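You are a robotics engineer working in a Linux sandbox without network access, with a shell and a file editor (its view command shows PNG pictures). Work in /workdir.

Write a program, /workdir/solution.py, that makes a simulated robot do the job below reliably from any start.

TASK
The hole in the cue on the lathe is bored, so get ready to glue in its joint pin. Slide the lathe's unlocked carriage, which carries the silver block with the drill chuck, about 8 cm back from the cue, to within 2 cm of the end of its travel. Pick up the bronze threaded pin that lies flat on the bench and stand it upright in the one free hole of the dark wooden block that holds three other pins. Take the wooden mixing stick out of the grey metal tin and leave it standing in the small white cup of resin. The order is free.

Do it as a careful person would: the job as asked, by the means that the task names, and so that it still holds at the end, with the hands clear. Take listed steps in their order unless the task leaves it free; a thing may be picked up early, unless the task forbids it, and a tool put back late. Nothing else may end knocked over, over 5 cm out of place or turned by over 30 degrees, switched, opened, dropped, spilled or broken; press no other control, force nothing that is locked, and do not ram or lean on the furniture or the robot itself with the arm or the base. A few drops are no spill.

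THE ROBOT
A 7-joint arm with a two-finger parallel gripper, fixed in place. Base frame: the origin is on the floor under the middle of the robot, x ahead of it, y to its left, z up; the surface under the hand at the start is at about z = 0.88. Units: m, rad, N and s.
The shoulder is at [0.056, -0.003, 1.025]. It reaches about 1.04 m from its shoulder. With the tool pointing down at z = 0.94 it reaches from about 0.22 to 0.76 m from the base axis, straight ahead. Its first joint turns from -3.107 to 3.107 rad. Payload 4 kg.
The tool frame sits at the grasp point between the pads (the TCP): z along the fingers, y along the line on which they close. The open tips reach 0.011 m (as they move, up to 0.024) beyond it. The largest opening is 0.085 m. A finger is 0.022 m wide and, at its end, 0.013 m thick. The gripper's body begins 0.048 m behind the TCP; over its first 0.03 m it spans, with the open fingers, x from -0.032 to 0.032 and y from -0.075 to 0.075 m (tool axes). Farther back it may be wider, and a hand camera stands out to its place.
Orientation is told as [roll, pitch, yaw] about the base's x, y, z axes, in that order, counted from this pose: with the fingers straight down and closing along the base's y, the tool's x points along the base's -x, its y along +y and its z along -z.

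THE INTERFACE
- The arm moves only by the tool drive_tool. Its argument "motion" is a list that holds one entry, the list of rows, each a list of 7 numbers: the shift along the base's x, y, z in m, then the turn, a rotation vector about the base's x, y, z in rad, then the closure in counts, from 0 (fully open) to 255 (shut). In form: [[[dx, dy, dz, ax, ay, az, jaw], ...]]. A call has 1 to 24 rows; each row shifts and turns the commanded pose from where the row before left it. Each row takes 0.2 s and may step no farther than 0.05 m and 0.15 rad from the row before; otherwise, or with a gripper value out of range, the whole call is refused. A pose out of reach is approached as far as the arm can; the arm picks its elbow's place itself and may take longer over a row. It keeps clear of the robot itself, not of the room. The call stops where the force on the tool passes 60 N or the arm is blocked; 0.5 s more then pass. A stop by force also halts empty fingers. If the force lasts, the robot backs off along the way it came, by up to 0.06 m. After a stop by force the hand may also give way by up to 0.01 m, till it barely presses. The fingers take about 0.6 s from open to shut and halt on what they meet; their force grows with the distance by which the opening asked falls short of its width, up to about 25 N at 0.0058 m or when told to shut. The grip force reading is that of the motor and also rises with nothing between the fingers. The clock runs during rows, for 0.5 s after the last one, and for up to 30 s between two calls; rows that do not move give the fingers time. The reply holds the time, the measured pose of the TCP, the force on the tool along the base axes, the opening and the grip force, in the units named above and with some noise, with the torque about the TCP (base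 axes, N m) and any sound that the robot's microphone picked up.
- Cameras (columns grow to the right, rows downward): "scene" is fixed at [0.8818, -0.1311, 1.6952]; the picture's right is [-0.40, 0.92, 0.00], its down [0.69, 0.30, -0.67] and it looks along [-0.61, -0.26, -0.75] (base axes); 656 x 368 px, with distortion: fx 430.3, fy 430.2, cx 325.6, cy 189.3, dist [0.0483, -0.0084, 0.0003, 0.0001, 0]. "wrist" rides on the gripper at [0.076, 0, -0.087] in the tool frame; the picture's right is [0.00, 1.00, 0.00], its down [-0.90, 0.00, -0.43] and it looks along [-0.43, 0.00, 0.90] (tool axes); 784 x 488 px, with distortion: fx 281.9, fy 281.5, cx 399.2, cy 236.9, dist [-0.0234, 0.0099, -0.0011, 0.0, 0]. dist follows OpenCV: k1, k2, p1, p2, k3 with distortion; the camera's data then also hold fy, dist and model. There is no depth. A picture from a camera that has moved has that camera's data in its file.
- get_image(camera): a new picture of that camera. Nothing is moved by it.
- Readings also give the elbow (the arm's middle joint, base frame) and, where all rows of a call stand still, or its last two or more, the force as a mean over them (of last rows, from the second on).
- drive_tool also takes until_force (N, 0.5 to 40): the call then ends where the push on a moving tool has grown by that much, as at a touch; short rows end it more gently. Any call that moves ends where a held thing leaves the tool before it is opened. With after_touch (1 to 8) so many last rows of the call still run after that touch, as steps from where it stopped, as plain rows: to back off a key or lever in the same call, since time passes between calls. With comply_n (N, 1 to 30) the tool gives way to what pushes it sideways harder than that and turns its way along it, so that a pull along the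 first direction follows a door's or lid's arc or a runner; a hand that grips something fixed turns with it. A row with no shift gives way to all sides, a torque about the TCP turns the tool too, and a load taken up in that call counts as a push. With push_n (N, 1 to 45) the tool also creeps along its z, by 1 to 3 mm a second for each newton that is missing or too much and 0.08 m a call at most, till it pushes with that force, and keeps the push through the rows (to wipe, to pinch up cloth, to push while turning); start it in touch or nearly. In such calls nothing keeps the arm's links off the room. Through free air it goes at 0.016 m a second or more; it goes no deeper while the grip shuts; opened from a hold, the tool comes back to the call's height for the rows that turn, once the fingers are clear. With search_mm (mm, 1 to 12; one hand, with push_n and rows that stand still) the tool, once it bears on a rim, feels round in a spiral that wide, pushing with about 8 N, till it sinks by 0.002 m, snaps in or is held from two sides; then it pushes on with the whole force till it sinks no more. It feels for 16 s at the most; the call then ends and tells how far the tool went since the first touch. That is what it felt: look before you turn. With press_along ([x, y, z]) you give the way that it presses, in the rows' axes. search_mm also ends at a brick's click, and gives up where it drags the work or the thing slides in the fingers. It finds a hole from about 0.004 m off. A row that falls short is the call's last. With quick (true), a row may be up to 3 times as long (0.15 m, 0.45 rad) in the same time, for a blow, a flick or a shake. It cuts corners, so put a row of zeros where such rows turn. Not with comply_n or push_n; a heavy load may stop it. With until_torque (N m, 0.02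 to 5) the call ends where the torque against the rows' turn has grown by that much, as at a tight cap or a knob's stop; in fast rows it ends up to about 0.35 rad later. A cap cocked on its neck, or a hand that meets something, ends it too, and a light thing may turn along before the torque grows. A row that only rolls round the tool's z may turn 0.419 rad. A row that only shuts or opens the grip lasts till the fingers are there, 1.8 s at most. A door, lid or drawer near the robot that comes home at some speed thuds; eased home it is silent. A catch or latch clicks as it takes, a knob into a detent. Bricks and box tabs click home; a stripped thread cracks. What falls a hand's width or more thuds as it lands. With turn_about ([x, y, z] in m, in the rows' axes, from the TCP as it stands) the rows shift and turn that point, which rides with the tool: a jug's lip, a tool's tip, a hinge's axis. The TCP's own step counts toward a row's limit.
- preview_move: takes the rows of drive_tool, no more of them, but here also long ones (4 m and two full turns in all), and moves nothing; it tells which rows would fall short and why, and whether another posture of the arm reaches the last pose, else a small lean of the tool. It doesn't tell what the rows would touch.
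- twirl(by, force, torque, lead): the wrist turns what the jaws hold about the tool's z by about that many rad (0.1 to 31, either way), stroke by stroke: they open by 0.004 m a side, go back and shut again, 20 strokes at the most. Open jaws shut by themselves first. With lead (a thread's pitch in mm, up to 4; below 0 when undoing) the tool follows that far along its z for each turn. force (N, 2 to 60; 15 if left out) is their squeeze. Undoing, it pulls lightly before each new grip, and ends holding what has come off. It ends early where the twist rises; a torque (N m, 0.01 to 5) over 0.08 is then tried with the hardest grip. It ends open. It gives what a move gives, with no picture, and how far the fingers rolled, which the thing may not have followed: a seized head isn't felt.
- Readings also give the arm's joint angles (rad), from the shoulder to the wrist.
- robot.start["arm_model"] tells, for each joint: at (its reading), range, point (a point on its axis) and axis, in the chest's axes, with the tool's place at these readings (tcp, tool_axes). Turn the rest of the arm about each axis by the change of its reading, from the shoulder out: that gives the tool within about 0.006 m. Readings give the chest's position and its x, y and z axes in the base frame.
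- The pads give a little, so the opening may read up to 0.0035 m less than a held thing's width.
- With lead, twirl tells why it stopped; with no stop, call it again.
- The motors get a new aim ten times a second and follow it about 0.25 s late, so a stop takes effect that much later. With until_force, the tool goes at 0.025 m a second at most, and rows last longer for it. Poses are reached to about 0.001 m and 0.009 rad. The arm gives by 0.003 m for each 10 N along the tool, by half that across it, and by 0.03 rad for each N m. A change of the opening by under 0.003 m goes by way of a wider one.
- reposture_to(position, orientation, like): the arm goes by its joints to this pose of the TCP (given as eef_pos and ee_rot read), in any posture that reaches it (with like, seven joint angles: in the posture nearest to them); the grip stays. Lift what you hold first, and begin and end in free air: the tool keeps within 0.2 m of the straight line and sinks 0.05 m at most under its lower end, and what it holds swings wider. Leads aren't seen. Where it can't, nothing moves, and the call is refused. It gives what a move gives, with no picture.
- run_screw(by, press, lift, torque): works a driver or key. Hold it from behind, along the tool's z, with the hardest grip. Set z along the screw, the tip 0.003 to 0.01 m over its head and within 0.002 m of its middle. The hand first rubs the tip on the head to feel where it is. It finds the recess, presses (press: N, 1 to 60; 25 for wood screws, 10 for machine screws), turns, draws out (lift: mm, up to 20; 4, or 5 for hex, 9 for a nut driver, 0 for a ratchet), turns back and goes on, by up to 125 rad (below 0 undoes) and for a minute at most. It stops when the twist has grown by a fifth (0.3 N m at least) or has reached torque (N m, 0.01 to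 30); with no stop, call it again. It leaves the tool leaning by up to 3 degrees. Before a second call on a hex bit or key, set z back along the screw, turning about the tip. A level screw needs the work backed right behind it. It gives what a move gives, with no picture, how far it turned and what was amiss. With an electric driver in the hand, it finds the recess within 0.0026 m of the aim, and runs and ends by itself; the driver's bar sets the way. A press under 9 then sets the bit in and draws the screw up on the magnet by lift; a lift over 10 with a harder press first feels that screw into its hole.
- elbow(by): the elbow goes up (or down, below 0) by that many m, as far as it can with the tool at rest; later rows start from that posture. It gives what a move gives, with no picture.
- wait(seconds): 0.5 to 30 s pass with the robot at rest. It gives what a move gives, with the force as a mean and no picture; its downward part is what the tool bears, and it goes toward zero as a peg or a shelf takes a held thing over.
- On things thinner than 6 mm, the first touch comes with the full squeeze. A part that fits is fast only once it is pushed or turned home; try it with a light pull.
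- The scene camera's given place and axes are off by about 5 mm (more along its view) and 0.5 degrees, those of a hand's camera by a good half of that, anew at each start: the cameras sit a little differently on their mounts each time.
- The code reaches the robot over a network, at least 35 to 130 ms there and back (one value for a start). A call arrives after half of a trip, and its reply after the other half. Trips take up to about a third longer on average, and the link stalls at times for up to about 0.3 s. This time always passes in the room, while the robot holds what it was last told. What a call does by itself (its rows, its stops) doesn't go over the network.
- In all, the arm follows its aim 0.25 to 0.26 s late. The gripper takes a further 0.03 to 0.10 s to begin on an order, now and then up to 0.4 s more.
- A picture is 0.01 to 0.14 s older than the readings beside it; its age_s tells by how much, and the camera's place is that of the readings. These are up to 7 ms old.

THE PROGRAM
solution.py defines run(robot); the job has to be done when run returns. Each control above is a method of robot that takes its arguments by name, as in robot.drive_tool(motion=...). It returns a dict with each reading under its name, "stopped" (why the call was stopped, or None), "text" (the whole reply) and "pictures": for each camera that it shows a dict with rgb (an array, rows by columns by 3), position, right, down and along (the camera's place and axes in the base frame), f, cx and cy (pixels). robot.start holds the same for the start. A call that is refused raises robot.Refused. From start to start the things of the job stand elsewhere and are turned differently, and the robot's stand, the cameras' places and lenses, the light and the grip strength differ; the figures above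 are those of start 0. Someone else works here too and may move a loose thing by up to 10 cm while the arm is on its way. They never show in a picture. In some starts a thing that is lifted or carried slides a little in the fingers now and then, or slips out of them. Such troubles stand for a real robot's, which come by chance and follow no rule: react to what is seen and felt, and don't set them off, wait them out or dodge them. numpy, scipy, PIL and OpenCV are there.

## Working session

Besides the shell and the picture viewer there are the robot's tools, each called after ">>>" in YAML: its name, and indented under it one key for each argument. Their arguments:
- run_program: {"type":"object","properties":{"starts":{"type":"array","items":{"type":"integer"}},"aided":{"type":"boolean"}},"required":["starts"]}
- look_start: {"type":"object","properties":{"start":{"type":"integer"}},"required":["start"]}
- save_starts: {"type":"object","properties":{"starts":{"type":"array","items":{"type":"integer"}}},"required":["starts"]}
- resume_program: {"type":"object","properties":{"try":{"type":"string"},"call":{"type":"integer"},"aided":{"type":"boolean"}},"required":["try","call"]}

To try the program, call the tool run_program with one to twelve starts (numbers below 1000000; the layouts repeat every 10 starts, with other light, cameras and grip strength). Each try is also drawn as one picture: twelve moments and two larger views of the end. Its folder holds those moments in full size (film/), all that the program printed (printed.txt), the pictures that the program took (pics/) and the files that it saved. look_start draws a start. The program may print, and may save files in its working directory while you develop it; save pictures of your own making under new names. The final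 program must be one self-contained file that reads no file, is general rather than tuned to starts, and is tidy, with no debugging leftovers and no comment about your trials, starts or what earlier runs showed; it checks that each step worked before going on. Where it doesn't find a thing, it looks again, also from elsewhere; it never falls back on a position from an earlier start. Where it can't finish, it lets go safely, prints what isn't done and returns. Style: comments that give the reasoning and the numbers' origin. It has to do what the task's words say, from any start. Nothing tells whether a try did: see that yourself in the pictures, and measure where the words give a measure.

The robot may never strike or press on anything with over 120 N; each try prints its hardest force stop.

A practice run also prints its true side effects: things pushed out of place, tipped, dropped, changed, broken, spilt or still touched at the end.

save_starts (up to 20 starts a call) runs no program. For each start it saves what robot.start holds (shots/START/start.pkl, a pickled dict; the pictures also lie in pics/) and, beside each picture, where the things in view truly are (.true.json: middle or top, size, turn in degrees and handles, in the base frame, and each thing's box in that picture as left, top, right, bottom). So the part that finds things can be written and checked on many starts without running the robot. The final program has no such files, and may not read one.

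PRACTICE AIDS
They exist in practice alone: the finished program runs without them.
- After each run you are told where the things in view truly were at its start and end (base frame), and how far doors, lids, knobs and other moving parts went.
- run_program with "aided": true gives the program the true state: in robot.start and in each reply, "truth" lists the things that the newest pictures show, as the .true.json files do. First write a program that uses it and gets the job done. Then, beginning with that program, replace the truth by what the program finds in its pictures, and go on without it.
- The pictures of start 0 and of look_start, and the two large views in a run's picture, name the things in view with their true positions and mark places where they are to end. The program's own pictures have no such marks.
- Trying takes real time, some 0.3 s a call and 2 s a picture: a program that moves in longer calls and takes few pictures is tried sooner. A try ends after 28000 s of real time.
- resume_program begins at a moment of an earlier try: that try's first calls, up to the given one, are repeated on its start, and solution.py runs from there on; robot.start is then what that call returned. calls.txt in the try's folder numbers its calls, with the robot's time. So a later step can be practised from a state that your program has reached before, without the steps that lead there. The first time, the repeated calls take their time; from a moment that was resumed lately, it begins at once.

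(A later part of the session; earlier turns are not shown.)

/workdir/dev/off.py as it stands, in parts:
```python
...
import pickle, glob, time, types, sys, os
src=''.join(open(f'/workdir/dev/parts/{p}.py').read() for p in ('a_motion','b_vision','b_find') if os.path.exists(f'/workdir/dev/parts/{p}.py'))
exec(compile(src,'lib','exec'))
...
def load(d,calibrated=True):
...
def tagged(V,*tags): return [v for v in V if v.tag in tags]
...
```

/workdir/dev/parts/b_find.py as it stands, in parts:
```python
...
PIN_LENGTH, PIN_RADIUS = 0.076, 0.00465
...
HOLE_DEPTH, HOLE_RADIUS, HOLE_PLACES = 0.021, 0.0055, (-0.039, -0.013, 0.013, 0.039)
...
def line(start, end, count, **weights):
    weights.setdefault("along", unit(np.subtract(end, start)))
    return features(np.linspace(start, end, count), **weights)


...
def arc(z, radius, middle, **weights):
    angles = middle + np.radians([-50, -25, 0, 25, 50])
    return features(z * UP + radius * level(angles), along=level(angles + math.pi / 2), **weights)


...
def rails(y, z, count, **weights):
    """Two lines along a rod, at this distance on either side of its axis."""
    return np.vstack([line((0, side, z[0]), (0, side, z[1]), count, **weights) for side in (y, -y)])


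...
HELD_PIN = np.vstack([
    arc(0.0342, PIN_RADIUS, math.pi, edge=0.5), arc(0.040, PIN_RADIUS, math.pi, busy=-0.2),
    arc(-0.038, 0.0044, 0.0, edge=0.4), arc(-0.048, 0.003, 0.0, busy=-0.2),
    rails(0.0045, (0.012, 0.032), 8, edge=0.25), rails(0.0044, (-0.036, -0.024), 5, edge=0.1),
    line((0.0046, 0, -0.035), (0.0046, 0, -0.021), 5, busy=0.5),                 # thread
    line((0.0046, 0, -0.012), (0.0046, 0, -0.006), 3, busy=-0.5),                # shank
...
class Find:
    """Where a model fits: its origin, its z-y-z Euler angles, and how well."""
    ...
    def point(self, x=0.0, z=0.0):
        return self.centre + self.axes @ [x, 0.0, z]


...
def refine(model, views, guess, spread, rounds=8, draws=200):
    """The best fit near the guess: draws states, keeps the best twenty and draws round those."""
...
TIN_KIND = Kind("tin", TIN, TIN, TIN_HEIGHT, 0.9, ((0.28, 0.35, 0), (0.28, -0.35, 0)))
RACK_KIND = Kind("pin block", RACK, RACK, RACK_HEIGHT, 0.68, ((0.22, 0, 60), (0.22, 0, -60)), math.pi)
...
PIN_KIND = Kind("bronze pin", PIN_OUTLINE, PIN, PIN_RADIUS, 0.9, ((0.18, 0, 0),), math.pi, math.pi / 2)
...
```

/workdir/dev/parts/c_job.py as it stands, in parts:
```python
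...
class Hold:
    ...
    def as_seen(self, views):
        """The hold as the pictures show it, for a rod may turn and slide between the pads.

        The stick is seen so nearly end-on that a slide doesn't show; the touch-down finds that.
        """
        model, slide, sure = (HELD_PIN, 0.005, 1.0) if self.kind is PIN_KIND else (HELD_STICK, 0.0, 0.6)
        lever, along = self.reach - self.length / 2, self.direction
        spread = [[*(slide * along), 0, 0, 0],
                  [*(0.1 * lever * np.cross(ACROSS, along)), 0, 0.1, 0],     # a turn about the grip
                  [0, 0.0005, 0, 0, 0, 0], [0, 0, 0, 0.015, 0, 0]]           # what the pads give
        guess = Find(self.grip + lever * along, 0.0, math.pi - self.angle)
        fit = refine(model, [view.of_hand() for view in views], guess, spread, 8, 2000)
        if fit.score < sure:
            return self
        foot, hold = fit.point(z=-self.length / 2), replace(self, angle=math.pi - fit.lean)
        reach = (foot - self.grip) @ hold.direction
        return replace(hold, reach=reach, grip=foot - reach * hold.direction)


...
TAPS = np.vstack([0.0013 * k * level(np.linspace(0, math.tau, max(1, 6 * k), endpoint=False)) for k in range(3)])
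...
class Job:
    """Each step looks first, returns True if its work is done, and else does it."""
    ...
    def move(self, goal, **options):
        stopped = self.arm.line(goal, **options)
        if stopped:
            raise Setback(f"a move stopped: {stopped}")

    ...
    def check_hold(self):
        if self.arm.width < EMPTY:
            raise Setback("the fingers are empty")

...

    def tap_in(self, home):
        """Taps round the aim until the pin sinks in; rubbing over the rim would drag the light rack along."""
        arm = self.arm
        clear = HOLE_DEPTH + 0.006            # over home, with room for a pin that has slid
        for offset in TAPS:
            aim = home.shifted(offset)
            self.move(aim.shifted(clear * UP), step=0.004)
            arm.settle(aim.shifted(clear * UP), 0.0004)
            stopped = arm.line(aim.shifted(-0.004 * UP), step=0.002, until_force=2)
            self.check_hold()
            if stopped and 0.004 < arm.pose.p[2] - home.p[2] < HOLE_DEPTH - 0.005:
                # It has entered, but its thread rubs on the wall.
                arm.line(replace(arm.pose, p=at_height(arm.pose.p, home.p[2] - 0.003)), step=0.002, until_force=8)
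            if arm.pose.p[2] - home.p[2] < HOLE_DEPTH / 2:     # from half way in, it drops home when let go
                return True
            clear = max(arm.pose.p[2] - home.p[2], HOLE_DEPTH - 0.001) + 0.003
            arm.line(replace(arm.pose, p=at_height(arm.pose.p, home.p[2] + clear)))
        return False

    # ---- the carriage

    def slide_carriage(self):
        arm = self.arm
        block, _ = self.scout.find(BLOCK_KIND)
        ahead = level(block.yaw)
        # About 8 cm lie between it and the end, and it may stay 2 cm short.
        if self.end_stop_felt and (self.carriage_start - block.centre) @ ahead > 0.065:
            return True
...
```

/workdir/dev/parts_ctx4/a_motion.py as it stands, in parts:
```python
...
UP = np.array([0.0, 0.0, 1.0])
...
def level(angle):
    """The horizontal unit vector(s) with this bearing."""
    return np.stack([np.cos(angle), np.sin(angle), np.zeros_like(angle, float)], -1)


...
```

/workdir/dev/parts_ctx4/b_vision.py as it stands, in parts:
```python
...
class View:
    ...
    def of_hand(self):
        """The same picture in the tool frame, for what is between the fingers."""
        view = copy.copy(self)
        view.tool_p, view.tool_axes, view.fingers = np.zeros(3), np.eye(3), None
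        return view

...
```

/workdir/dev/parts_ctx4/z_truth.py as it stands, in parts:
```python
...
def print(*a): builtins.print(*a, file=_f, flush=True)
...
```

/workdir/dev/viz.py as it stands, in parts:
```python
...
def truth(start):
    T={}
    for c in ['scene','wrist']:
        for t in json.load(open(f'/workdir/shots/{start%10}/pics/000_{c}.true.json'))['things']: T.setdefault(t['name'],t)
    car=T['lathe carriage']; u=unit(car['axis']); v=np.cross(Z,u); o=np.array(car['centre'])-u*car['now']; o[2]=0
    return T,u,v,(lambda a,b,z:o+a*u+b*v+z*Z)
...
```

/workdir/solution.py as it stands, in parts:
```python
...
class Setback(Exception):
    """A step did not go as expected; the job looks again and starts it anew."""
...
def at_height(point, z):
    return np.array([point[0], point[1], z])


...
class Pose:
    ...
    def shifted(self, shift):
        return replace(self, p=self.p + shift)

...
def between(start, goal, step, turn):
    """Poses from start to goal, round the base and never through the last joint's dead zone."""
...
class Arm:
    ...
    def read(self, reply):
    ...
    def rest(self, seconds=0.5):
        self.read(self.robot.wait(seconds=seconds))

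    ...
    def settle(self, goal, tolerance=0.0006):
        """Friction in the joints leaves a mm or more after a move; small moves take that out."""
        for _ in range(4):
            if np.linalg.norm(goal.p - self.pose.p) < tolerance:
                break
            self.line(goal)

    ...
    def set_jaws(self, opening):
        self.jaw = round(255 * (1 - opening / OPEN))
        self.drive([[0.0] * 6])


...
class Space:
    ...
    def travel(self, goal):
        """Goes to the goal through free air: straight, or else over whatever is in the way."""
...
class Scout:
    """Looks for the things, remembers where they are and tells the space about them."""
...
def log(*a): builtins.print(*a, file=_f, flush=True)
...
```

>>> run_program:
  starts: [141,242,343,444,545,646,747,848]
  aided: true

```text
start 141: the program ran to its end; ended at 323 s after 165 calls; force stops 0; side effects: none; picture: runs/021_start141/film.png
truly, at the start (base frame, m): lathe carriage middle [0.556, 0.106, 0.966], slid to 0.08 (shut 0.0, open 0.11); bronze joint pin middle [0.055, -0.352, 0.885], turned 45.0 degrees; free hole of the pin block top [0.212, -0.227, 0.887], turned -45.0 degrees; wooden mixing stick middle [0.433, -0.32, 0.953], turned 45.0 degrees; mixing cup middle [-0.002, -0.431, 0.905], turned 140.0 degrees; clamp jaw middle [0.478, 0.023, 1.02], turned to -0.3 degrees (shut -25.0, open 20.0); clamp jaw middle [0.54, -0.033, 1.012], turned to -0.9 degrees (shut -23.0, open 20.0); spring clamp middle [0.478, 0.022, 0.995], turned -118.0 degrees; brass joint pin middle [0.193, -0.245, 0.926], turned -45.0 degrees; readout zero button middle [0.484, 0.046, 1.017], slid to -0.0 (shut 0.0, open 0.002); readout unit button middle [0.478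, 0.053, 1.017], slid to -0.0 (shut 0.0, open 0.002); spring clamp middle [0.54, -0.034, 0.992], turned -112.0 degrees; readout on-off button middle [0.471, 0.059, 1.017], slid to -0.0 (shut 0.0, open 0.002); tin of mixing sticks middle [0.417, -0.304, 0.915], turned -45.0 degrees; steel joint pin middle [0.175, -0.264, 0.926], turned -45.0 degrees; three-wing lock knob middle [0.543, 0.071, 1.091], turned to 0.0 degrees (shut 0.0, open 120.0)
truly, at the end (base frame, m): lathe carriage middle [0.5, 0.05, 0.966], slid to 0.0006 (shut 0.0, open 0.11); bronze joint pin middle [0.212, -0.228, 0.926], turned -90.0 degrees; free hole of the pin block top [0.212, -0.227, 0.887], turned -45.0 degrees; wooden mixing stick middle [-0.008, -0.459, 0.94], turned -12.0 degrees; mixing cup middle [-0.002, -0.43, 0.905], turned 140.0 degrees; steel joint pin middle [0.156, -0.282, 0.926], turned -45.0 degrees; steel joint pin middle [0.175, -0.264, 0.926], turned -45.0 degrees; brass joint pin middle [0.193, -0.246, 0.926], turned -45.0 degrees; drilled pin block middle [0.184, -0.255, 0.894], turned -45.0 degrees; felt buffing pad middle [0.191, -0.488, 0.902], turned -45.0 degrees; cork sanding block middle [0.29, -0.403, 0.893], turned 30.0 degrees; wax tin lid middle [0.198, -0.636, 0.905], turned -45.0 degrees; paper towel middle [0.064, -0.717, 0.886]; tin of cue wax middle [0.198, -0.636, 0.892], turned -45.0 degrees
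truly, parts that move: lathe carriage slides from 0 (shut) to 110 (open) mm: 80 at the start, 0 to 80 on the way, 0.6 at the end; clamp jaw turns from -25 (shut) to 20 (open) degrees: -0.3 at the start, -0.3 to -0.2 on the way, -0.2 at the end; clamp jaw turns from -23 (shut) to 20 (open) degrees: -0.9 at the start, -0.9 to -0.9 on the way, -0.9 at the end; readout zero button slides from 0 (shut) to 2 (open) mm: -0 at the start, -0 to -0 on the way, -0 at the end; readout unit button slides from 0 (shut) to 2 (open) mm: -0 at the start, -0 to -0 on the way, -0 at the end; readout on-off button slides from 0 (shut) to 2 (open) mm: -0 at the start, -0 to -0 on the way, -0 at the end; three-wing lock knob turns from 0 (shut) to 120 (open) degrees: 0 at the start, 0 to 0 on the way, 0 at the end; chest catch turns from 0 (shut) to 80 (open) degrees: 0 at the start, 0 to 0 on the way, 0 at the end
Done: the pin in its hole.
Done: the carriage slid back.
Done: the stick in the resin.

start 242: the program ran to its end; ended at 324 s after 149 calls; force stops 0; side effects: none; picture: runs/021_start242/film.png
truly, at the start (base frame, m): lathe carriage middle [0.419, 0.568, 0.966], slid to 0.08 (shut 0.0, open 0.11); bronze joint pin middle [0.388, -0.11, 0.885], turned 90.0 degrees; free hole of the pin block top [0.41, 0.089, 0.887], turned 0.0 degrees; wooden mixing stick middle [0.632, 0.18, 0.953], turned 90.0 degrees; mixing cup middle [0.283, -0.112, 0.905], turned 170.0 degrees; readout on-off button middle [0.392, 0.475, 1.017], slid to -0.0 (shut 0.0, open 0.002); readout unit button middle [0.401, 0.475, 1.017], slid to -0.0 (shut 0.0, open 0.002); clamp jaw middle [0.422, 0.454, 1.02], turned to -0.3 degrees (shut -25.0, open 20.0); readout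 zero button middle [0.41, 0.475, 1.017], slid to -0.0 (shut 0.0, open 0.002); cross feed wheel middle [0.29, 0.546, 0.96], turned to -0.0 degrees (shut 0.0, open 1440.0); carriage thumbscrew middle [0.375, 0.545, 1.024], turned to 90.0 degrees (shut 0.0, open 120.0); spring clamp middle [0.422, 0.454, 0.995], turned -73.0 degrees; three-wing lock knob middle [0.434, 0.534, 1.091], turned to 0.0 degrees (shut 0.0, open 120.0); cross slide middle [0.426, 0.538, 1.032], slid to -0.0 (shut 0.0, open 0.008); carriage feed wheel middle [0.29, 0.634, 0.96], turned to 576.0 degrees (shut 0.0, open 792.0); drill chuck middle [0.435, 0.596, 1.056], slid to 0.0 (shut 0.0, open 0.04)
truly, at the end (base frame, m): lathe carriage middle [0.419, 0.489, 0.966], slid to 0.001 (shut 0.0, open 0.11); bronze joint pin middle [0.409, 0.089, 0.926], turned 41.0 degrees; free hole of the pin block top [0.41, 0.089, 0.887], turned 0.0 degrees; wooden mixing stick middle [0.267, -0.137, 0.94], turned -32.0 degrees; mixing cup middle [0.283, -0.112, 0.905], turned 170.0 degrees; steel joint pin middle [0.41, 0.011, 0.926], turned 0.0 degrees; steel joint pin middle [0.41, 0.037, 0.926], turned 0.0 degrees; brass joint pin middle [0.41, 0.063, 0.926], turned 0.0 degrees; drilled pin block middle [0.41, 0.05, 0.894], turned 0.0 degrees; felt buffing pad middle [0.58, -0.11, 0.902], turned 0.0 degrees
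truly, parts that move: lathe carriage slides from 0 (shut) to 110 (open) mm: 80 at the start, 0 to 80.1 on the way, 1 at the end; readout on-off button slides from 0 (shut) to 2 (open) mm: -0 at the start, -0 to -0 on the way, -0 at the end; readout unit button slides from 0 (shut) to 2 (open) mm: -0 at the start, -0 to -0 on the way, -0 at the end; clamp jaw turns from -25 (shut) to 20 (open) degrees: -0.3 at the start, -0.3 to -0.3 on the way, -0.3 at the end; readout zero button slides from 0 (shut) to 2 (open) mm: -0 at the start, -0 to -0 on the way, -0 at the end; cross feed wheel turns from 0 (shut) to 1440 (open) degrees: -0 at the start, -0.1 to -0 on the way, -0.1 at the end; carriage thumbscrew turns from 0 (shut) to 120 (open) degrees: 90 at the start, 90 to 90 on the way, 90 at the end; three-wing lock knob turns from 0 (shut) to 120 (open) degrees: 0 at the start, 0 to 0 on the way, 0 at the end
Done: the pin in its hole.
Done: the carriage slid back.
Done: the stick in the resin.

start 343: the program ran to its end; ended at 328 s after 157 calls; force stops 0; side effects: none; picture: runs/021_start343/film.png
truly, at the start (base frame, m): lathe carriage middle [0.768, 0.177, 0.966], slid to 0.08 (shut 0.0, open 0.11); bronze joint pin middle [0.267, -0.281, 0.885], turned 45.0 degrees; free hole of the pin block top [0.424, -0.156, 0.887], turned -45.0 degrees; wooden mixing stick middle [0.645, -0.249, 0.953], turned 45.0 degrees; mixing cup middle [0.218, -0.363, 0.905], turned -9.0 degrees; brass joint pin middle [0.405, -0.174, 0.926], turned -45.0 degrees; steel joint pin middle [0.387, -0.193, 0.926], turned -45.0 degrees; steel joint pin middle [0.368, -0.211, 0.926], turned -45.0 degrees; drilled pin block middle [0.396, -0.184,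 0.894], turned -45.0 degrees; cork sanding block middle [0.502, -0.332, 0.893], turned 30.0 degrees; tin of mixing sticks middle [0.629, -0.233, 0.915], turned -45.0 degrees; felt buffing pad middle [0.403, -0.417, 0.902], turned -45.0 degrees; clamp jaw middle [0.69, 0.093, 1.02], turned to -0.3 degrees (shut -25.0, open 20.0); spring clamp middle [0.69, 0.093, 0.995], turned -118.0 degrees
truly, at the end (base frame, m): lathe carriage middle [0.712, 0.12, 0.966], slid to 0.0001 (shut 0.0, open 0.11); bronze joint pin middle [0.424, -0.157, 0.926], turned -30.0 degrees; free hole of the pin block top [0.424, -0.156, 0.887], turned -45.0 degrees; wooden mixing stick middle [0.24, -0.385, 0.94], turned 46.0 degrees; mixing cup middle [0.219, -0.364, 0.905], turned -9.0 degrees; steel joint pin middle [0.368, -0.211, 0.926], turned -45.0 degrees; felt buffing pad middle [0.403, -0.417, 0.902], turned -45.0 degrees; steel joint pin middle [0.387, -0.193, 0.926], turned -45.0 degrees; brass joint pin middle [0.405, -0.175, 0.926], turned -45.0 degrees; drilled pin block middle [0.396, -0.184, 0.894], turned -45.0 degrees; paper towel middle [0.277, -0.646, 0.886]; wax tin lid middle [0.41, -0.566, 0.905], turned -45.0 degrees; tin of cue wax middle [0.41, -0.566, 0.892], turned -45.0 degrees; cork sanding block middle [0.502, -0.332, 0.893], turned 30.0 degrees
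truly, parts that move: lathe carriage slides from 0 (shut) to 110 (open) mm: 80 at the start, 0 to 80 on the way, 0.1 at the end; clamp jaw turns from -25 (shut) to 20 (open) degrees: -0.3 at the start, -0.3 to -0.3 on the way, -0.3 at the end; clamp jaw turns from -25 (shut) to 20 (open) degrees: -0.3 at the start, -0.3 to -0.2 on the way, -0.2 at the end; clamp jaw turns from -23 (shut) to 20 (open) degrees: -0.9 at the start, -0.9 to -0.9 on the way, -0.9 at the end; three-wing lock knob turns from 0 (shut) to 120 (open) degrees: 0 at the start, 0 to 0 on the way, 0 at the end; readout on-off button slides from 0 (shut) to 2 (open) mm: -0 at the start, -0 to -0 on the way, -0 at the end; readout unit button slides from 0 (shut) to 2 (open) mm: -0 at the start, -0 to -0 on the way, -0 at the end; readout zero button slides from 0 (shut) to 2 (open) mm: -0 at the start, -0 to -0 on the way, -0 at the end
Done: the pin in its hole.
Done: the carriage slid back.
Done: the stick in the resin.

start 444: the program ran to its end; ended at 318 s after 157 calls; force stops 0; side effects: none; picture: runs/021_start444/film.png
truly, at the start (base frame, m): lathe carriage middle [0.768, 0.177, 0.966], slid to 0.08 (shut 0.0, open 0.11); bronze joint pin middle [0.267, -0.281, 0.885], turned 45.0 degrees; free hole of the pin block top [0.424, -0.156, 0.887], turned -45.0 degrees; wooden mixing stick middle [0.645, -0.249, 0.953], turned 45.0 degrees; mixing cup middle [0.356, -0.334, 0.905], turned -175.0 degrees; brass joint pin middle [0.405, -0.174, 0.926], turned -45.0 degrees; steel joint pin middle [0.387, -0.193, 0.926], turned -45.0 degrees; steel joint pin middle [0.368, -0.211, 0.926], turned -45.0 degrees; drilled pin block middle [0.396, -0.184, 0.894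], turned -45.0 degrees; clamp jaw middle [0.69, 0.093, 1.02], turned to -0.3 degrees (shut -25.0, open 20.0); readout on-off button middle [0.683, 0.13, 1.017], slid to -0.0 (shut 0.0, open 0.002); spring clamp middle [0.69, 0.093, 0.995], turned -118.0 degrees; readout unit button middle [0.69, 0.124, 1.017], slid to -0.0 (shut 0.0, open 0.002); readout zero button middle [0.696, 0.117, 1.017], slid to -0.0 (shut 0.0, open 0.002); clamp jaw middle [0.752, 0.037, 1.012], turned to -0.9 degrees (shut -23.0, open 20.0); spring clamp middle [0.752, 0.037, 0.992], turned -112.0 degrees
truly, at the end (base frame, m): lathe carriage middle [0.712, 0.121, 0.966], slid to 0.001 (shut 0.0, open 0.11); bronze joint pin middle [0.424, -0.157, 0.926], turned 0.0 degrees; free hole of the pin block top [0.424, -0.156, 0.887], turned -45.0 degrees; wooden mixing stick middle [0.381, -0.35, 0.94], turned 59.0 degrees; mixing cup middle [0.356, -0.335, 0.905], turned -175.0 degrees; steel joint pin middle [0.368, -0.211, 0.926], turned -45.0 degrees; felt buffing pad middle [0.403, -0.417, 0.902], turned -45.0 degrees; steel joint pin middle [0.387, -0.193, 0.926], turned -45.0 degrees; brass joint pin middle [0.405, -0.175, 0.926], turned -45.0 degrees; drilled pin block middle [0.396, -0.184, 0.894], turned -45.0 degrees; cork sanding block middle [0.502, -0.332, 0.893], turned 30.0 degrees; wax tin lid middle [0.41, -0.566, 0.905], turned -45.0 degrees; tin of cue wax middle [0.41, -0.566, 0.892], turned -45.0 degrees; paper towel middle [0.277, -0.646, 0.886]; tin of mixing sticks middle [0.629, -0.233, 0.915], turned -45.0 degrees
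truly, parts that move: lathe carriage slides from 0 (shut) to 110 (open) mm: 80 at the start, 0 to 80 on the way, 1 at the end; clamp jaw turns from -25 (shut) to 20 (open) degrees: -0.3 at the start, -0.3 to -0.2 on the way, -0.2 at the end; readout on-off button slides from 0 (shut) to 2 (open) mm: -0 at the start, -0 to -0 on the way, -0 at the end; readout unit button slides from 0 (shut) to 2 (open) mm: -0 at the start, -0 to -0 on the way, -0 at the end; readout zero button slides from 0 (shut) to 2 (open) mm: -0 at the start, -0 to -0 on the way, -0 at the end; clamp jaw turns from -23 (shut) to 20 (open) degrees: -0.9 at the start, -0.9 to -0.9 on the way, -0.9 at the end; three-wing lock knob turns from 0 (shut) to 120 (open) degrees: 0 at the start, 0 to 0 on the way, 0 at the end; cross slide slides from 0 (shut) to 8 (open) mm: -0 at the start, -0 to -0 on the way, -0 at the end
Done: the pin in its hole.
Done: the carriage slid back.
Done: the stick in the resin.

start 545: the program ran to its end; ended at 324 s after 153 calls; force stops 0; side effects: none; picture: runs/021_start545/film.png
truly, at the start (base frame, m): lathe carriage middle [0.556, 0.106, 0.966], slid to 0.08 (shut 0.0, open 0.11); bronze joint pin middle [0.055, -0.352, 0.885], turned 45.0 degrees; free hole of the pin block top [0.211, -0.227, 0.887], turned -45.0 degrees; wooden mixing stick middle [0.433, -0.32, 0.953], turned 45.0 degrees; mixing cup middle [0.058, -0.273, 0.905], turned -40.0 degrees; clamp jaw middle [0.54, -0.034, 1.012], turned to -0.9 degrees (shut -23.0, open 20.0); clamp jaw middle [0.478, 0.022, 1.02], turned to -0.3 degrees (shut -25.0, open 20.0); spring clamp middle [0.54, -0.034, 0.992], turned -112.0 degrees; spring clamp middle [0.478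, 0.022, 0.995], turned -118.0 degrees; wooden shim middle [0.549, -0.008, 1.0], turned -45.0 degrees; readout zero button middle [0.484, 0.046, 1.017], slid to -0.0 (shut 0.0, open 0.002); readout unit button middle [0.478, 0.053, 1.017], slid to -0.0 (shut 0.0, open 0.002); readout on-off button middle [0.471, 0.059, 1.017], slid to -0.0 (shut 0.0, open 0.002); three-wing lock knob middle [0.543, 0.071, 1.091], turned to 0.0 degrees (shut 0.0, open 120.0); cross slide middle [0.54, 0.079, 1.032], slid to -0.0 (shut 0.0, open 0.008); tin of mixing sticks middle [0.417, -0.304, 0.915], turned -45.0 degrees
truly, at the end (base frame, m): lathe carriage middle [0.5, 0.049, 0.966], slid to 0.0003 (shut 0.0, open 0.11); bronze joint pin middle [0.212, -0.227, 0.926], turned -91.0 degrees; free hole of the pin block top [0.212, -0.227, 0.887], turned -45.0 degrees; wooden mixing stick middle [0.087, -0.273, 0.94], turned 91.0 degrees; mixing cup middle [0.058, -0.273, 0.905], turned -40.0 degrees; steel joint pin middle [0.156, -0.282, 0.926], turned -45.0 degrees; steel joint pin middle [0.175, -0.264, 0.926], turned -45.0 degrees; brass joint pin middle [0.193, -0.245, 0.926], turned -45.0 degrees; drilled pin block middle [0.184, -0.255, 0.894], turned -45.0 degrees; felt buffing pad middle [0.191, -0.488, 0.902], turned -45.0 degrees; cork sanding block middle [0.29, -0.403, 0.893], turned 30.0 degrees
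truly, parts that move: lathe carriage slides from 0 (shut) to 110 (open) mm: 80 at the start, 0 to 80 on the way, 0.3 at the end; clamp jaw turns from -23 (shut) to 20 (open) degrees: -0.9 at the start, -0.9 to -0.9 on the way, -0.9 at the end; clamp jaw turns from -25 (shut) to 20 (open) degrees: -0.3 at the start, -0.3 to -0.2 on the way, -0.2 at the end; readout zero button slides from 0 (shut) to 2 (open) mm: -0 at the start, -0 to -0 on the way, -0 at the end; readout unit button slides from 0 (shut) to 2 (open) mm: -0 at the start, -0 to -0 on the way, -0 at the end; readout on-off button slides from 0 (shut) to 2 (open) mm: -0 at the start, -0 to -0 on the way, -0 at the end; three-wing lock knob turns from 0 (shut) to 120 (open) degrees: 0 at the start, 0 to 0 on the way, 0 at the end; cross slide slides from 0 (shut) to 8 (open) mm: -0 at the start, -0 to -0 on the way, -0 at the end
Done: the pin in its hole.
Done: the carriage slid back.
Done: the stick in the resin.

start 646: the program ran to its end; ended at 323 s after 148 calls; force stops 0; side effects: none; picture: runs/021_start646/film.png
truly, at the start (base frame, m): lathe carriage middle [0.469, 0.718, 0.966], slid to 0.08 (shut 0.0, open 0.11); bronze joint pin middle [0.438, 0.04, 0.885], turned 90.0 degrees; free hole of the pin block top [0.46, 0.239, 0.887], turned 0.0 degrees; wooden mixing stick middle [0.682, 0.33, 0.953], turned 90.0 degrees; mixing cup middle [0.332, 0.009, 0.905], turned 0.0 degrees; steel joint pin middle [0.46, 0.161, 0.926], turned 0.0 degrees; steel joint pin middle [0.46, 0.187, 0.926], turned 0.0 degrees; brass joint pin middle [0.46, 0.213, 0.926], turned 0.0 degrees; drilled pin block middle [0.46, 0.2, 0.894], turned 0.0 degrees; cork sanding block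 middle [0.64, 0.17, 0.893], turned 75.0 degrees; felt buffing pad middle [0.63, 0.04, 0.902], turned 0.0 degrees; tin of mixing sticks middle [0.66, 0.33, 0.915], turned 0.0 degrees
truly, at the end (base frame, m): lathe carriage middle [0.469, 0.638, 0.966], slid to 0.0002 (shut 0.0, open 0.11); bronze joint pin middle [0.461, 0.239, 0.926], turned 40.0 degrees; free hole of the pin block top [0.46, 0.239, 0.887], turned 0.0 degrees; wooden mixing stick middle [0.332, 0.038, 0.94], turned 179.0 degrees; mixing cup middle [0.332, 0.009, 0.905], turned 0.0 degrees; steel joint pin middle [0.46, 0.161, 0.926], turned 0.0 degrees; steel joint pin middle [0.46, 0.187, 0.926], turned 0.0 degrees; brass joint pin middle [0.46, 0.213, 0.926], turned 0.0 degrees; drilled pin block middle [0.46, 0.2, 0.894], turned 0.0 degrees; felt buffing pad middle [0.63, 0.04, 0.902], turned 0.0 degrees; cork sanding block middle [0.64, 0.17, 0.893], turned 75.0 degrees; paper towel middle [0.702, -0.211, 0.886]
truly, parts that move: lathe carriage slides from 0 (shut) to 110 (open) mm: 80 at the start, 0 to 80 on the way, 0.2 at the end; clamp jaw turns from -25 (shut) to 20 (open) degrees: -0.3 at the start, -0.3 to -0.2 on the way, -0.2 at the end; three-wing lock knob turns from 0 (shut) to 120 (open) degrees: 0 at the start, 0 to 0 on the way, 0 at the end; carriage thumbscrew turns from 0 (shut) to 120 (open) degrees: 90 at the start, 90 to 90 on the way, 90 at the end; clamp jaw turns from -23 (shut) to 20 (open) degrees: -0.9 at the start, -0.9 to -0.9 on the way, -0.9 at the end; cross slide slides from 0 (shut) to 8 (open) mm: -0 at the start, -0 to -0 on the way, -0 at the end; cross feed wheel turns from 0 (shut) to 1440 (open) degrees: -0 at the start, -0.1 to -0 on the way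, -0.1 at the end; clamp jaw turns from -25 (shut) to 20 (open) degrees: -0.3 at the start, -0.3 to -0.3 on the way, -0.3 at the end
Done: the pin in its hole.
Done: the carriage slid back.
Done: the stick in the resin.

start 747: the program ran to its end; ended at 304 s after 143 calls; force stops 0; side effects: none; picture: runs/021_start747/film.png
truly, at the start (base frame, m): lathe carriage middle [0.768, 0.177, 0.966], slid to 0.08 (shut 0.0, open 0.11); bronze joint pin middle [0.267, -0.281, 0.885], turned 45.0 degrees; free hole of the pin block top [0.424, -0.156, 0.887], turned -45.0 degrees; wooden mixing stick middle [0.645, -0.249, 0.953], turned 45.0 degrees; mixing cup middle [0.499, -0.177, 0.905], turned 49.0 degrees; brass joint pin middle [0.405, -0.174, 0.926], turned -45.0 degrees; steel joint pin middle [0.387, -0.193, 0.926], turned -45.0 degrees; steel joint pin middle [0.368, -0.211, 0.926], turned -45.0 degrees; drilled pin block middle [0.396, -0.184, 0.894], turned -45.0 degrees; cork sanding block middle [0.502, -0.332, 0.893], turned 30.0 degrees; tin of mixing sticks middle [0.629, -0.233, 0.915], turned -45.0 degrees; felt buffing pad middle [0.403, -0.417, 0.902], turned -45.0 degrees; clamp jaw middle [0.69, 0.093, 1.02], turned to -0.3 degrees (shut -25.0, open 20.0); spring clamp middle [0.69, 0.093, 0.995], turned -118.0 degrees; clamp jaw middle [0.752, 0.037, 1.012], turned to -0.9 degrees (shut -23.0, open 20.0); spring clamp middle [0.752, 0.037, 0.992], turned -112.0 degrees
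truly, at the end (base frame, m): lathe carriage middle [0.712, 0.12, 0.966], slid to 0.0002 (shut 0.0, open 0.11); bronze joint pin middle [0.423, -0.155, 0.926], turned 0.0 degrees; free hole of the pin block top [0.424, -0.156, 0.887], turned -45.0 degrees; wooden mixing stick middle [0.527, -0.186, 0.94], turned 73.0 degrees; mixing cup middle [0.499, -0.178, 0.905], turned 49.0 degrees; steel joint pin middle [0.387, -0.193, 0.926], turned -45.0 degrees; steel joint pin middle [0.368, -0.211, 0.926], turned -45.0 degrees; brass joint pin middle [0.405, -0.174, 0.926], turned -45.0 degrees; drilled pin block middle [0.396, -0.184, 0.894], turned -45.0 degrees; cork sanding block middle [0.502, -0.332, 0.893], turned 30.0 degrees; felt buffing pad middle [0.403, -0.417, 0.902], turned -45.0 degrees; tin of mixing sticks middle [0.629, -0.233, 0.915], turned -45.0 degrees; clamp jaw middle [0.634, 0.037, 1.02], turned to -0.3 degrees (shut -25.0, open 20.0); spring clamp middle [0.634, 0.037, 0.996], turned -118.0 degrees; clamp jaw middle [0.696, -0.019, 1.012], turned to -0.9 degrees (shut -23.0, open 20.0); wax tin lid middle [0.41, -0.566, 0.905], turned -45.0 degrees
truly, parts that move: lathe carriage slides from 0 (shut) to 110 (open) mm: 80 at the start, 0 to 80 on the way, 0.2 at the end; clamp jaw turns from -25 (shut) to 20 (open) degrees: -0.3 at the start, -0.3 to -0.2 on the way, -0.2 at the end; clamp jaw turns from -23 (shut) to 20 (open) degrees: -0.9 at the start, -0.9 to -0.9 on the way, -0.9 at the end; readout on-off button slides from 0 (shut) to 2 (open) mm: -0 at the start, -0 to -0 on the way, -0 at the end; readout unit button slides from 0 (shut) to 2 (open) mm: -0 at the start, -0 to -0 on the way, -0 at the end; readout zero button slides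 from 0 (shut) to 2 (open) mm: -0 at the start, -0 to -0 on the way, -0 at the end; three-wing lock knob turns from 0 (shut) to 120 (open) degrees: 0 at the start, 0 to 0 on the way, 0 at the end; carriage thumbscrew turns from 0 (shut) to 120 (open) degrees: 90 at the start, 90 to 90 on the way, 90 at the end
Done: the pin in its hole.
Done: the carriage slid back.
Done: the stick in the resin.

start 848: the program ran to its end; ended at 327 s after 153 calls; force stops 0; side effects: none; picture: runs/021_start848/film.png
truly, at the start (base frame, m): lathe carriage middle [0.419, 0.568, 0.966], slid to 0.08 (shut 0.0, open 0.11); bronze joint pin middle [0.388, -0.11, 0.885], turned 90.0 degrees; free hole of the pin block top [0.41, 0.089, 0.887], turned 0.0 degrees; wooden mixing stick middle [0.632, 0.18, 0.953], turned 90.0 degrees; mixing cup middle [0.306, -0.005, 0.905], turned -140.0 degrees; brass joint pin middle [0.41, 0.063, 0.926], turned 0.0 degrees; steel joint pin middle [0.41, 0.037, 0.926], turned 0.0 degrees; steel joint pin middle [0.41, 0.011, 0.926], turned 0.0 degrees; drilled pin block middle [0.41, 0.05, 0.894], turned 0.0 degrees; clamp jaw middle [0.422, 0.454, 1.02], turned to -0.3 degrees (shut -25.0, open 20.0); spring clamp middle [0.422, 0.454, 0.995], turned -73.0 degrees; readout on-off button middle [0.392, 0.475, 1.017], slid to -0.0 (shut 0.0, open 0.002); readout unit button middle [0.401, 0.475, 1.017], slid to -0.0 (shut 0.0, open 0.002); readout zero button middle [0.41, 0.475, 1.017], slid to -0.0 (shut 0.0, open 0.002); clamp jaw middle [0.506, 0.458, 1.012], turned to -0.9 degrees (shut -23.0, open 20.0); tin of mixing sticks middle [0.61, 0.18, 0.915], turned 0.0 degrees
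truly, at the end (base frame, m): lathe carriage middle [0.419, 0.488, 0.966], slid to 0.0001 (shut 0.0, open 0.11); bronze joint pin middle [0.41, 0.089, 0.926], turned 38.0 degrees; free hole of the pin block top [0.41, 0.089, 0.887], turned 0.0 degrees; wooden mixing stick middle [0.305, 0.024, 0.94], turned -179.0 degrees; mixing cup middle [0.306, -0.005, 0.905], turned -140.0 degrees; steel joint pin middle [0.41, 0.011, 0.926], turned 0.0 degrees; steel joint pin middle [0.41, 0.037, 0.926], turned 0.0 degrees; brass joint pin middle [0.41, 0.063, 0.926], turned 0.0 degrees; drilled pin block middle [0.41, 0.05, 0.894], turned 0.0 degrees; felt buffing pad middle [0.58, -0.11, 0.902], turned 0.0 degrees; cork sanding block middle [0.59, 0.02, 0.893], turned 75.0 degrees
truly, parts that move: lathe carriage slides from 0 (shut) to 110 (open) mm: 80 at the start, 0 to 80 on the way, 0.1 at the end; clamp jaw turns from -25 (shut) to 20 (open) degrees: -0.3 at the start, -0.3 to -0.2 on the way, -0.2 at the end; readout on-off button slides from 0 (shut) to 2 (open) mm: -0 at the start, -0 to -0 on the way, -0 at the end; readout unit button slides from 0 (shut) to 2 (open) mm: -0 at the start, -0 to -0 on the way, -0 at the end; readout zero button slides from 0 (shut) to 2 (open) mm: -0 at the start, -0 to -0 on the way, -0 at the end; clamp jaw turns from -23 (shut) to 20 (open) degrees: -0.9 at the start, -0.9 to -0.9 on the way, -0.9 at the end; chest catch turns from 0 (shut) to 80 (open) degrees: 0 at the start, 0 to 0 on the way, 0 at the end; three-wing lock knob turns from 0 (shut) to 120 (open) degrees: 0 at the start, 0 to 0 on the way, 0 at the end
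Done: the pin in its hole.
Done: the carriage slid back.
Done: the stick in the resin.
```

```bash
cd /workdir; for d in runs/021_start*; do echo "== $d"; grep -E "held|in hand|SETBACK|grasp|plan|SOUND" $d/log.txt | sed 's/foot along.across.y//; s/centre//; s/  */ /g' | uniq | tr '\n' ';'; echo; echo "   taps: $(awk '/insert_pin check/{f=1;next} /pin block c/{f=0} f&&/stop/' $d/log.txt | sed 's/.*short//; s/ w .*//; s/  */ /g' | tr '\n' ' ')";  echo "   $(grep -E ' c |check|  stick' $d/log.txt | sed -E 's/ *#[0-9]+ //; s/ \[.*//; s/([0-9]\.[0-9]+) .*/\1/; s/ c / /; s/  */ /g' | tr '\n' ';')"; done
```

```text
== runs/021_start141
 plan pick up the bronze pin 1.0; grasp bronze pin 0.0092 angle 60 tilt -30; [held] insert_pin -2.0 0.0 0.3 turn -0.7; [held] insert_pin -0.3 0.7 0.4 turn -0.8; #17 in hand 1.10 -0.7 -0.1 1.3 turn 0.1; grasp stick 0.0122 angle 50 tilt 39; [held] place_stick 2.5 1.2 0.2 turn 0.1; [held] place_stick 2.4 0.4 0.0 turn 0.1; #30 in hand 0.81 -0.0 -0.3 0.6 turn 0.1;
   taps:  [ 0.3 0.7 -24.3]  [ 0. -0.2 -24. ]  [-0. 1.1 -4.4] 
    stick 1.08;carriage 1.53;pin block 0.99;bronze pin 1.36;pick_off_bench check 1.15;insert_pin check 1.49;pin block 1.13;carriage 1.55;carriage 1.49;resin cup 1.03;tin 1.04; stick 1.24;pick_from_pot check 1.25;place_stick check 1.09;resin cup 0.93; stick 1.27;
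== runs/021_start242
 grasp bronze pin 0.0091 angle 60 tilt -30; [held] insert_pin -1.6 0.2 -0.6 turn -0.2; [held] insert_pin -1.1 0.8 0.4 turn -0.2; #17 in hand 1.23 -1.3 -0.2 -0.4 turn 0.3; grasp stick 0.0121 angle 55 tilt 44; [held] place_stick -1.0 -0.2 -0.0 turn 0.9; [held] place_stick -1.6 0.5 -0.1 turn 0.1; #30 in hand 0.65 -0.0 -0.2 -0.1 turn 0.1;
   taps:  [ 0.6 -0.5 -3.8] 
    stick 1.23;carriage 1.56;pin block 0.94;bronze pin 1.48;pick_off_bench check 1.15;insert_pin check 1.51;pin block 1.04;carriage 1.59;carriage 1.52;resin cup 1.01;tin 1.06; stick 1.18;pick_from_pot check 1.20;place_stick check 1.12;resin cup 0.93; stick 1.34;
== runs/021_start343
 plan pick up the bronze pin 1.68; grasp bronze pin 0.009 angle 55 tilt -35; [held] insert_pin -2.2 -0.3 -0.0 turn -0.1; [held] insert_pin -1.4 -0.3 -0.0 turn -0.0; #17 in hand 1.10 0.1 -0.8 0.6 turn 1.0; grasp stick 0.0118 angle 50 tilt 40; [held] place_stick -8.8 -0.9 0.9 turn 1.3; [held] place_stick -9.2 -0.7 1.5 turn 0.9; #30 in hand 0.66 -0.0 -0.6 0.3 turn 0.3;
   taps:  [-0. 0.7 -2.2] 
    stick 1.10;carriage 1.48;pin block 0.95;bronze pin 1.35;pick_off_bench check 1.17;insert_pin check 1.46;pin block 1.17;carriage 1.49;carriage 1.47;resin cup 1.01;tin 1.08; stick 1.06;pick_from_pot check 1.01;place_stick check 1.05;resin cup 0.90; stick 1.20;
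== runs/021_start444
 plan pick up the bronze pin 1.15; grasp bronze pin 0.0092 angle 60 tilt -30; [held] insert_pin 0.5 1.8 0.2 turn -1.9; [held] insert_pin 0.1 1.8 -0.5 turn -1.8; #17 in hand 1.27 0.5 0.9 -0.2 turn -1.1; grasp stick 0.0119 angle 55 tilt 44; [held] place_stick -1.9 0.9 0.5 turn -0.1; [held] place_stick -1.6 0.1 0.4 turn 0.4; #30 in hand 0.68 -0.0 -0.1 -0.1 turn 0.1;
   taps:  [-0.5 0.7 -3.7] 
    stick 1.10;carriage 1.52;pin block 0.94;bronze pin 1.50;pick_off_bench check 1.15;insert_pin check 1.44;pin block 1.11;carriage 1.52;carriage 1.49;resin cup 0.98;tin 1.04; stick 1.07;pick_from_pot check 1.10;place_stick check 1.05;resin cup 0.88; stick 1.18;
== runs/021_start545
 grasp bronze pin 0.0091 angle 60 tilt -30; [held] insert_pin -1.7 0.3 -0.8 turn 0.2; [held] insert_pin -1.8 0.3 -0.3 turn 0.2; #17 in hand 1.12 -2.0 -0.7 0.2 turn 0.9; plan stand the pin in its hole 0.82; grasp stick 0.012 angle 50 tilt 39; [held] place_stick 1.9 1.5 0.6 turn -0.4; [held] place_stick 1.6 0.0 0.4 turn 0.1; #30 in hand 0.71 -0.0 -0.2 0.2 turn 0.1;
   taps:  [-1.1 0.7 -4.2] 
    stick 1.08;carriage 1.49;pin block 0.94;bronze pin 1.38;pick_off_bench check 1.13;insert_pin check 1.57;pin block 1.09;carriage 1.50;carriage 1.45;resin cup 0.98;tin 1.01; stick 1.11;pick_from_pot check 1.14;place_stick check 1.07;resin cup 0.89; stick 1.14;
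== runs/021_start646
 grasp bronze pin 0.0091 angle 60 tilt -30; [held] insert_pin -1.4 0.7 0.1 turn -0.1; [held] insert_pin -1.5 0.3 0.0 turn -0.1; #17 in hand 1.34 -2.2 -0.4 0.6 turn 0.5; grasp stick 0.012 angle 55 tilt 44; [held] place_stick 0.5 0.0 -1.5 turn -0.0; [held] place_stick 0.6 0.0 -1.1 turn -0.0; #30 in hand 0.79 -0.0 -1.2 0.4 turn 0.6;
   taps:  [-0.4 0.3 -4.8] 
    stick 1.17;carriage 1.61;pin block 1.02;bronze pin 1.49;pick_off_bench check 1.22;insert_pin check 1.52;pin block 1.19;carriage 1.56;carriage 1.57;resin cup 0.99;tin 1.10; stick 1.12;pick_from_pot check 1.17;place_stick check 1.09;resin cup 0.87; stick 1.30;
== runs/021_start747
 grasp bronze pin 0.0092 angle 60 tilt -30; [held] insert_pin -1.3 -0.4 0.1 turn -0.1; [held] insert_pin -0.9 0.3 -0.2 turn -0.0; #17 in hand 1.12 -0.9 0.3 0.4 turn -0.4; grasp stick 0.012 angle 55 tilt 44; [held] place_stick -2.0 -0.5 -0.6 turn 0.3; [held] place_stick -2.3 0.1 -1.1 turn -0.2; #30 in hand 0.68 -0.0 -0.4 -0.3 turn 0.2;
   taps:  [ 0.6 -0.5 -4.2] 
    stick 1.08;carriage 1.43;pin block 0.88;bronze pin 1.40;pick_off_bench check 1.12;insert_pin check 1.52;pin block 1.01;carriage 1.46;carriage 1.41;resin cup 0.93;tin 1.05; stick 1.07;pick_from_pot check 1.09;place_stick check 1.02;resin cup 0.79; stick 1.15;
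== runs/021_start848
 grasp bronze pin 0.0091 angle 60 tilt -30; [held] insert_pin -0.6 -0.1 -0.8 turn -0.1; [held] insert_pin -0.5 0.3 -0.3 turn -0.1; #17 in hand 1.29 0.3 -0.3 -0.0 turn 0.4; grasp stick 0.0119 angle 55 tilt 45; [held] place_stick -0.9 -1.1 0.1 turn 1.3; [held] place_stick -1.4 -1.0 0.9 turn 1.3; #30 in hand 0.69 -0.0 -1.4 0.4 turn 0.7;
   taps:  [ -0.5 0.9 -22.8]  [ 0.5 0.3 -3.1] 
    stick 1.11;carriage 1.47;pin block 0.92;bronze pin 1.41;pick_off_bench check 1.14;insert_pin check 1.51;pin block 1.05;carriage 1.47;carriage 1.45;resin cup 1.00;tin 1.02; stick 1.08;pick_from_pot check 1.10;place_stick check 1.03;resin cup 0.90; stick 1.25;
```

```bash
cd /workdir; cat > dev/t23.py <<'EOF'
import sys,copy; sys.path.insert(0,'dev')
from off import *
def mk(rf=0.0044,zf=-0.038,zt=0.0342):
    return np.vstack([
    arc(zt, PIN_RADIUS, math.pi, edge=0.5), arc(0.040, PIN_RADIUS, math.pi, busy=-0.2),
    arc(zf, rf, 0.0, edge=0.4), arc(-0.048, 0.003, 0.0, busy=-0.2),
    rails(0.0045, (0.012, 0.032), 8, edge=0.25), rails(0.0044, (-0.036, -0.024), 5, edge=0.1),
    line((0.0046, 0, -0.035), (0.0046, 0, -0.021), 5, busy=0.5), line((0.0046, 0, -0.012), (0.0046, 0, -0.006), 3, busy=-0.5), line((0.0046, 0, 0.001), (0.0046, 0, 0.028), 8, busy=0.4)])
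E=[]
for d in sorted(glob.glob('runs/02[01]_*')):
    eye,V=load(d); vs=tagged(V,'insert_pin')[:2]; h=vs[0].hold; a=h['angle']
    D=np.array([-math.sin(a),0,math.cos(a)]); N=np.array([D[2],0,-D[0]]); lever=h['reach']-0.038; T=[]
    for v in vs:
        t=v.truth['bronze joint pin']; ax=(level(radians(t['yaw']-90))*math.sin(radians(t['tilt']))+UP*math.cos(radians(t['tilt'])))@v.tool_axes; ax*=np.sign(ax@D)
        T.append((np.array(t['centre'])-v.tool_p)@v.tool_axes+0.038*ax)
    T=np.mean(T,0); row=[]
    for m in (mk(),mk(0.0048),mk(0.00465,-0.039),mk(0.0048,-0.039)):
        f=refine(m,[v.of_hand() for v in vs],Find(h['grip']+lever*D,0,math.pi-a),[[*(0.005*D),0,0,0],[*(0.1*lever*N),0,0.1,0],[0,0.0005,0,0,0,0],[0,0,0,0.015,0,0]],8,2000)
        e=(f.point(z=-0.038)-T)*1000; row.append([f.score,e@D,e@N,e[1]])
    E.append(row)
E=np.array(E); print(E.mean(0).round(2)); print(E.std(0).round(2))
EOF
python dev/t23.py
```

```text
[[ 1.21  0.48 -0.55  0.44]
 [ 1.17  0.41 -0.4   0.49]
 [ 1.18  0.29 -0.27  0.48]
 [ 1.16  0.25 -0.17  0.49]]
[[0.09 0.73 0.39 0.35]
 [0.09 0.62 0.44 0.35]
 [0.09 0.64 0.47 0.36]
 [0.09 0.63 0.48 0.35]]
```

```bash
cd /workdir; python - <<'EOF'
p='/workdir/dev/parts/b_find.py'; s=open(p).read()
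s=s.replace("arc(-0.038, 0.0044, 0.0, edge=0.4)","arc(-0.0385, PIN_RADIUS, 0.0, edge=0.4)")
open(p,'w').write(s)
p='/workdir/dev/parts/c_job.py'; s=open(p).read()
s=s.replace("(HELD_PIN, 0.005, 1.0)","(HELD_PIN, 0.005, 0.9)")
a=s.index("    def tap_in(self, home):"); b=s.index("    # ---- the carriage")
s=s[:a]+'''    def tap_in(self, home):
        """Taps round the aim until the pin sinks in; rubbing over the rim would drag the light rack along."""
        arm = self.arm

        def go_to(height, **options):
            return arm.line(replace(arm.pose, p=at_height(arm.pose.p, home.p[2] + height)), **options)

        clear = HOLE_DEPTH + 0.006            # over home, with room for a pin that has slid
        for offset in TAPS:
            aim = home.shifted(offset + clear * UP)
            self.move(aim, step=0.004)
            arm.settle(aim, 0.0004)
            # The hole's floor is 7 mm over the bench, so only in the rack is there a touch.
            touched = arm.line(home.shifted(offset - 0.006 * UP), step=0.002, until_force=2)
            self.check_hold()
            if not touched:
                raise Setback("the pin block is no longer where it was")
            if 0.004 < arm.pose.p[2] - home.p[2] < HOLE_DEPTH - 0.005:     # it is in, but its thread rubs
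                go_to(-0.003, step=0.002, until_force=8)
            height = arm.pose.p[2] - home.p[2]
            if height < HOLE_DEPTH / 2:       # from half way in, it drops home when let go
                return True
            clear = max(height, HOLE_DEPTH - 0.001) + 0.003
            go_to(clear)
        return False

'''+s[b:]
open(p,'w').write(s)
EOF
cat > dev/parts/z_fault.py <<'EOF'


# ---- dev: faults by start number (hundreds digit)
import os
START = int(os.getcwd().split('start')[-1]) if 'start' in os.getcwd() else int(open('/workdir/dev/start.txt').read()) if os.path.exists('/workdir/dev/start.txt') else 0
log('cwd', os.getcwd())
FAULT = FAULTS_HERE
ONCE = set()
def once(k):
    if k in FAULT and k not in ONCE: ONCE.add(k); log('FAULT', k); return True
def _drop(job):
    a = job.arm; a.set_jaws(0.03); a.rest(1.0); a.set_jaws(0.0); log('   empty width', a.width)
_ll = Job.last_look
def _last_look(self, poses):
    pin = self.hold.kind is PIN_KIND
    if pin and once('droppin') or not pin and once('dropstick'):
        mid = between(self.arm.pose, poses[0], 0.025, 0.08); mid = mid[len(mid) // 2]
        self.space.travel(mid); _drop(self)
    r = _ll(self, poses)
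    return r
Job.last_look = _last_look
_ti = Job.tap_in
def _tap_in(self, home):
    if once('miss1') or once('miss2'): return False
    if once('offset'): home = home.shifted(0.0024 * level(np.random.uniform(0, 6.3)))
    return _ti(self, home)
Job.tap_in = _tap_in
_fn = Scout.find
def _find(self, kind):
    f, views = _fn(self, kind)
    if once('move ' + kind.name):
        d = 0.06 * level(np.random.uniform(0, 6.3)); f = replace(f, centre=f.centre + d); self.known[kind.name] = f
        if kind is RACK_KIND: self.hole = self.hole + d
        if kind is TIN_KIND: self.sticks[kind.name].centre = self.sticks[kind.name].centre + d
    return f, views
Scout.find = _find
EOF
cat > dev/build.py <<'EOF'
import sys
args=[a for a in sys.argv[1:] if '=' not in a]; faults=[a.split('=')[1].split(',') for a in sys.argv[1:] if '=' in a]
parts=['a_motion','b_vision','b_find','c_scout','c_job']+['z_'+a for a in args]+['z_fault']*len(faults)
s=''.join(open(f'/workdir/dev/parts/{p}.py').read() for p in parts)
if faults: s=s.replace('FAULTS_HERE',repr(faults[0]))
compile(s,'solution.py','exec'); open('/workdir/solution.py','w').write(s); print(len(s.splitlines()),'lines')
EOF
sed -i '/^START = /d; /^log(.cwd/d; /^import os$/d' dev/parts/z_fault.py
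python dev/build.py log f=droppin,offset,dropstick
```

```text
1409 lines
```

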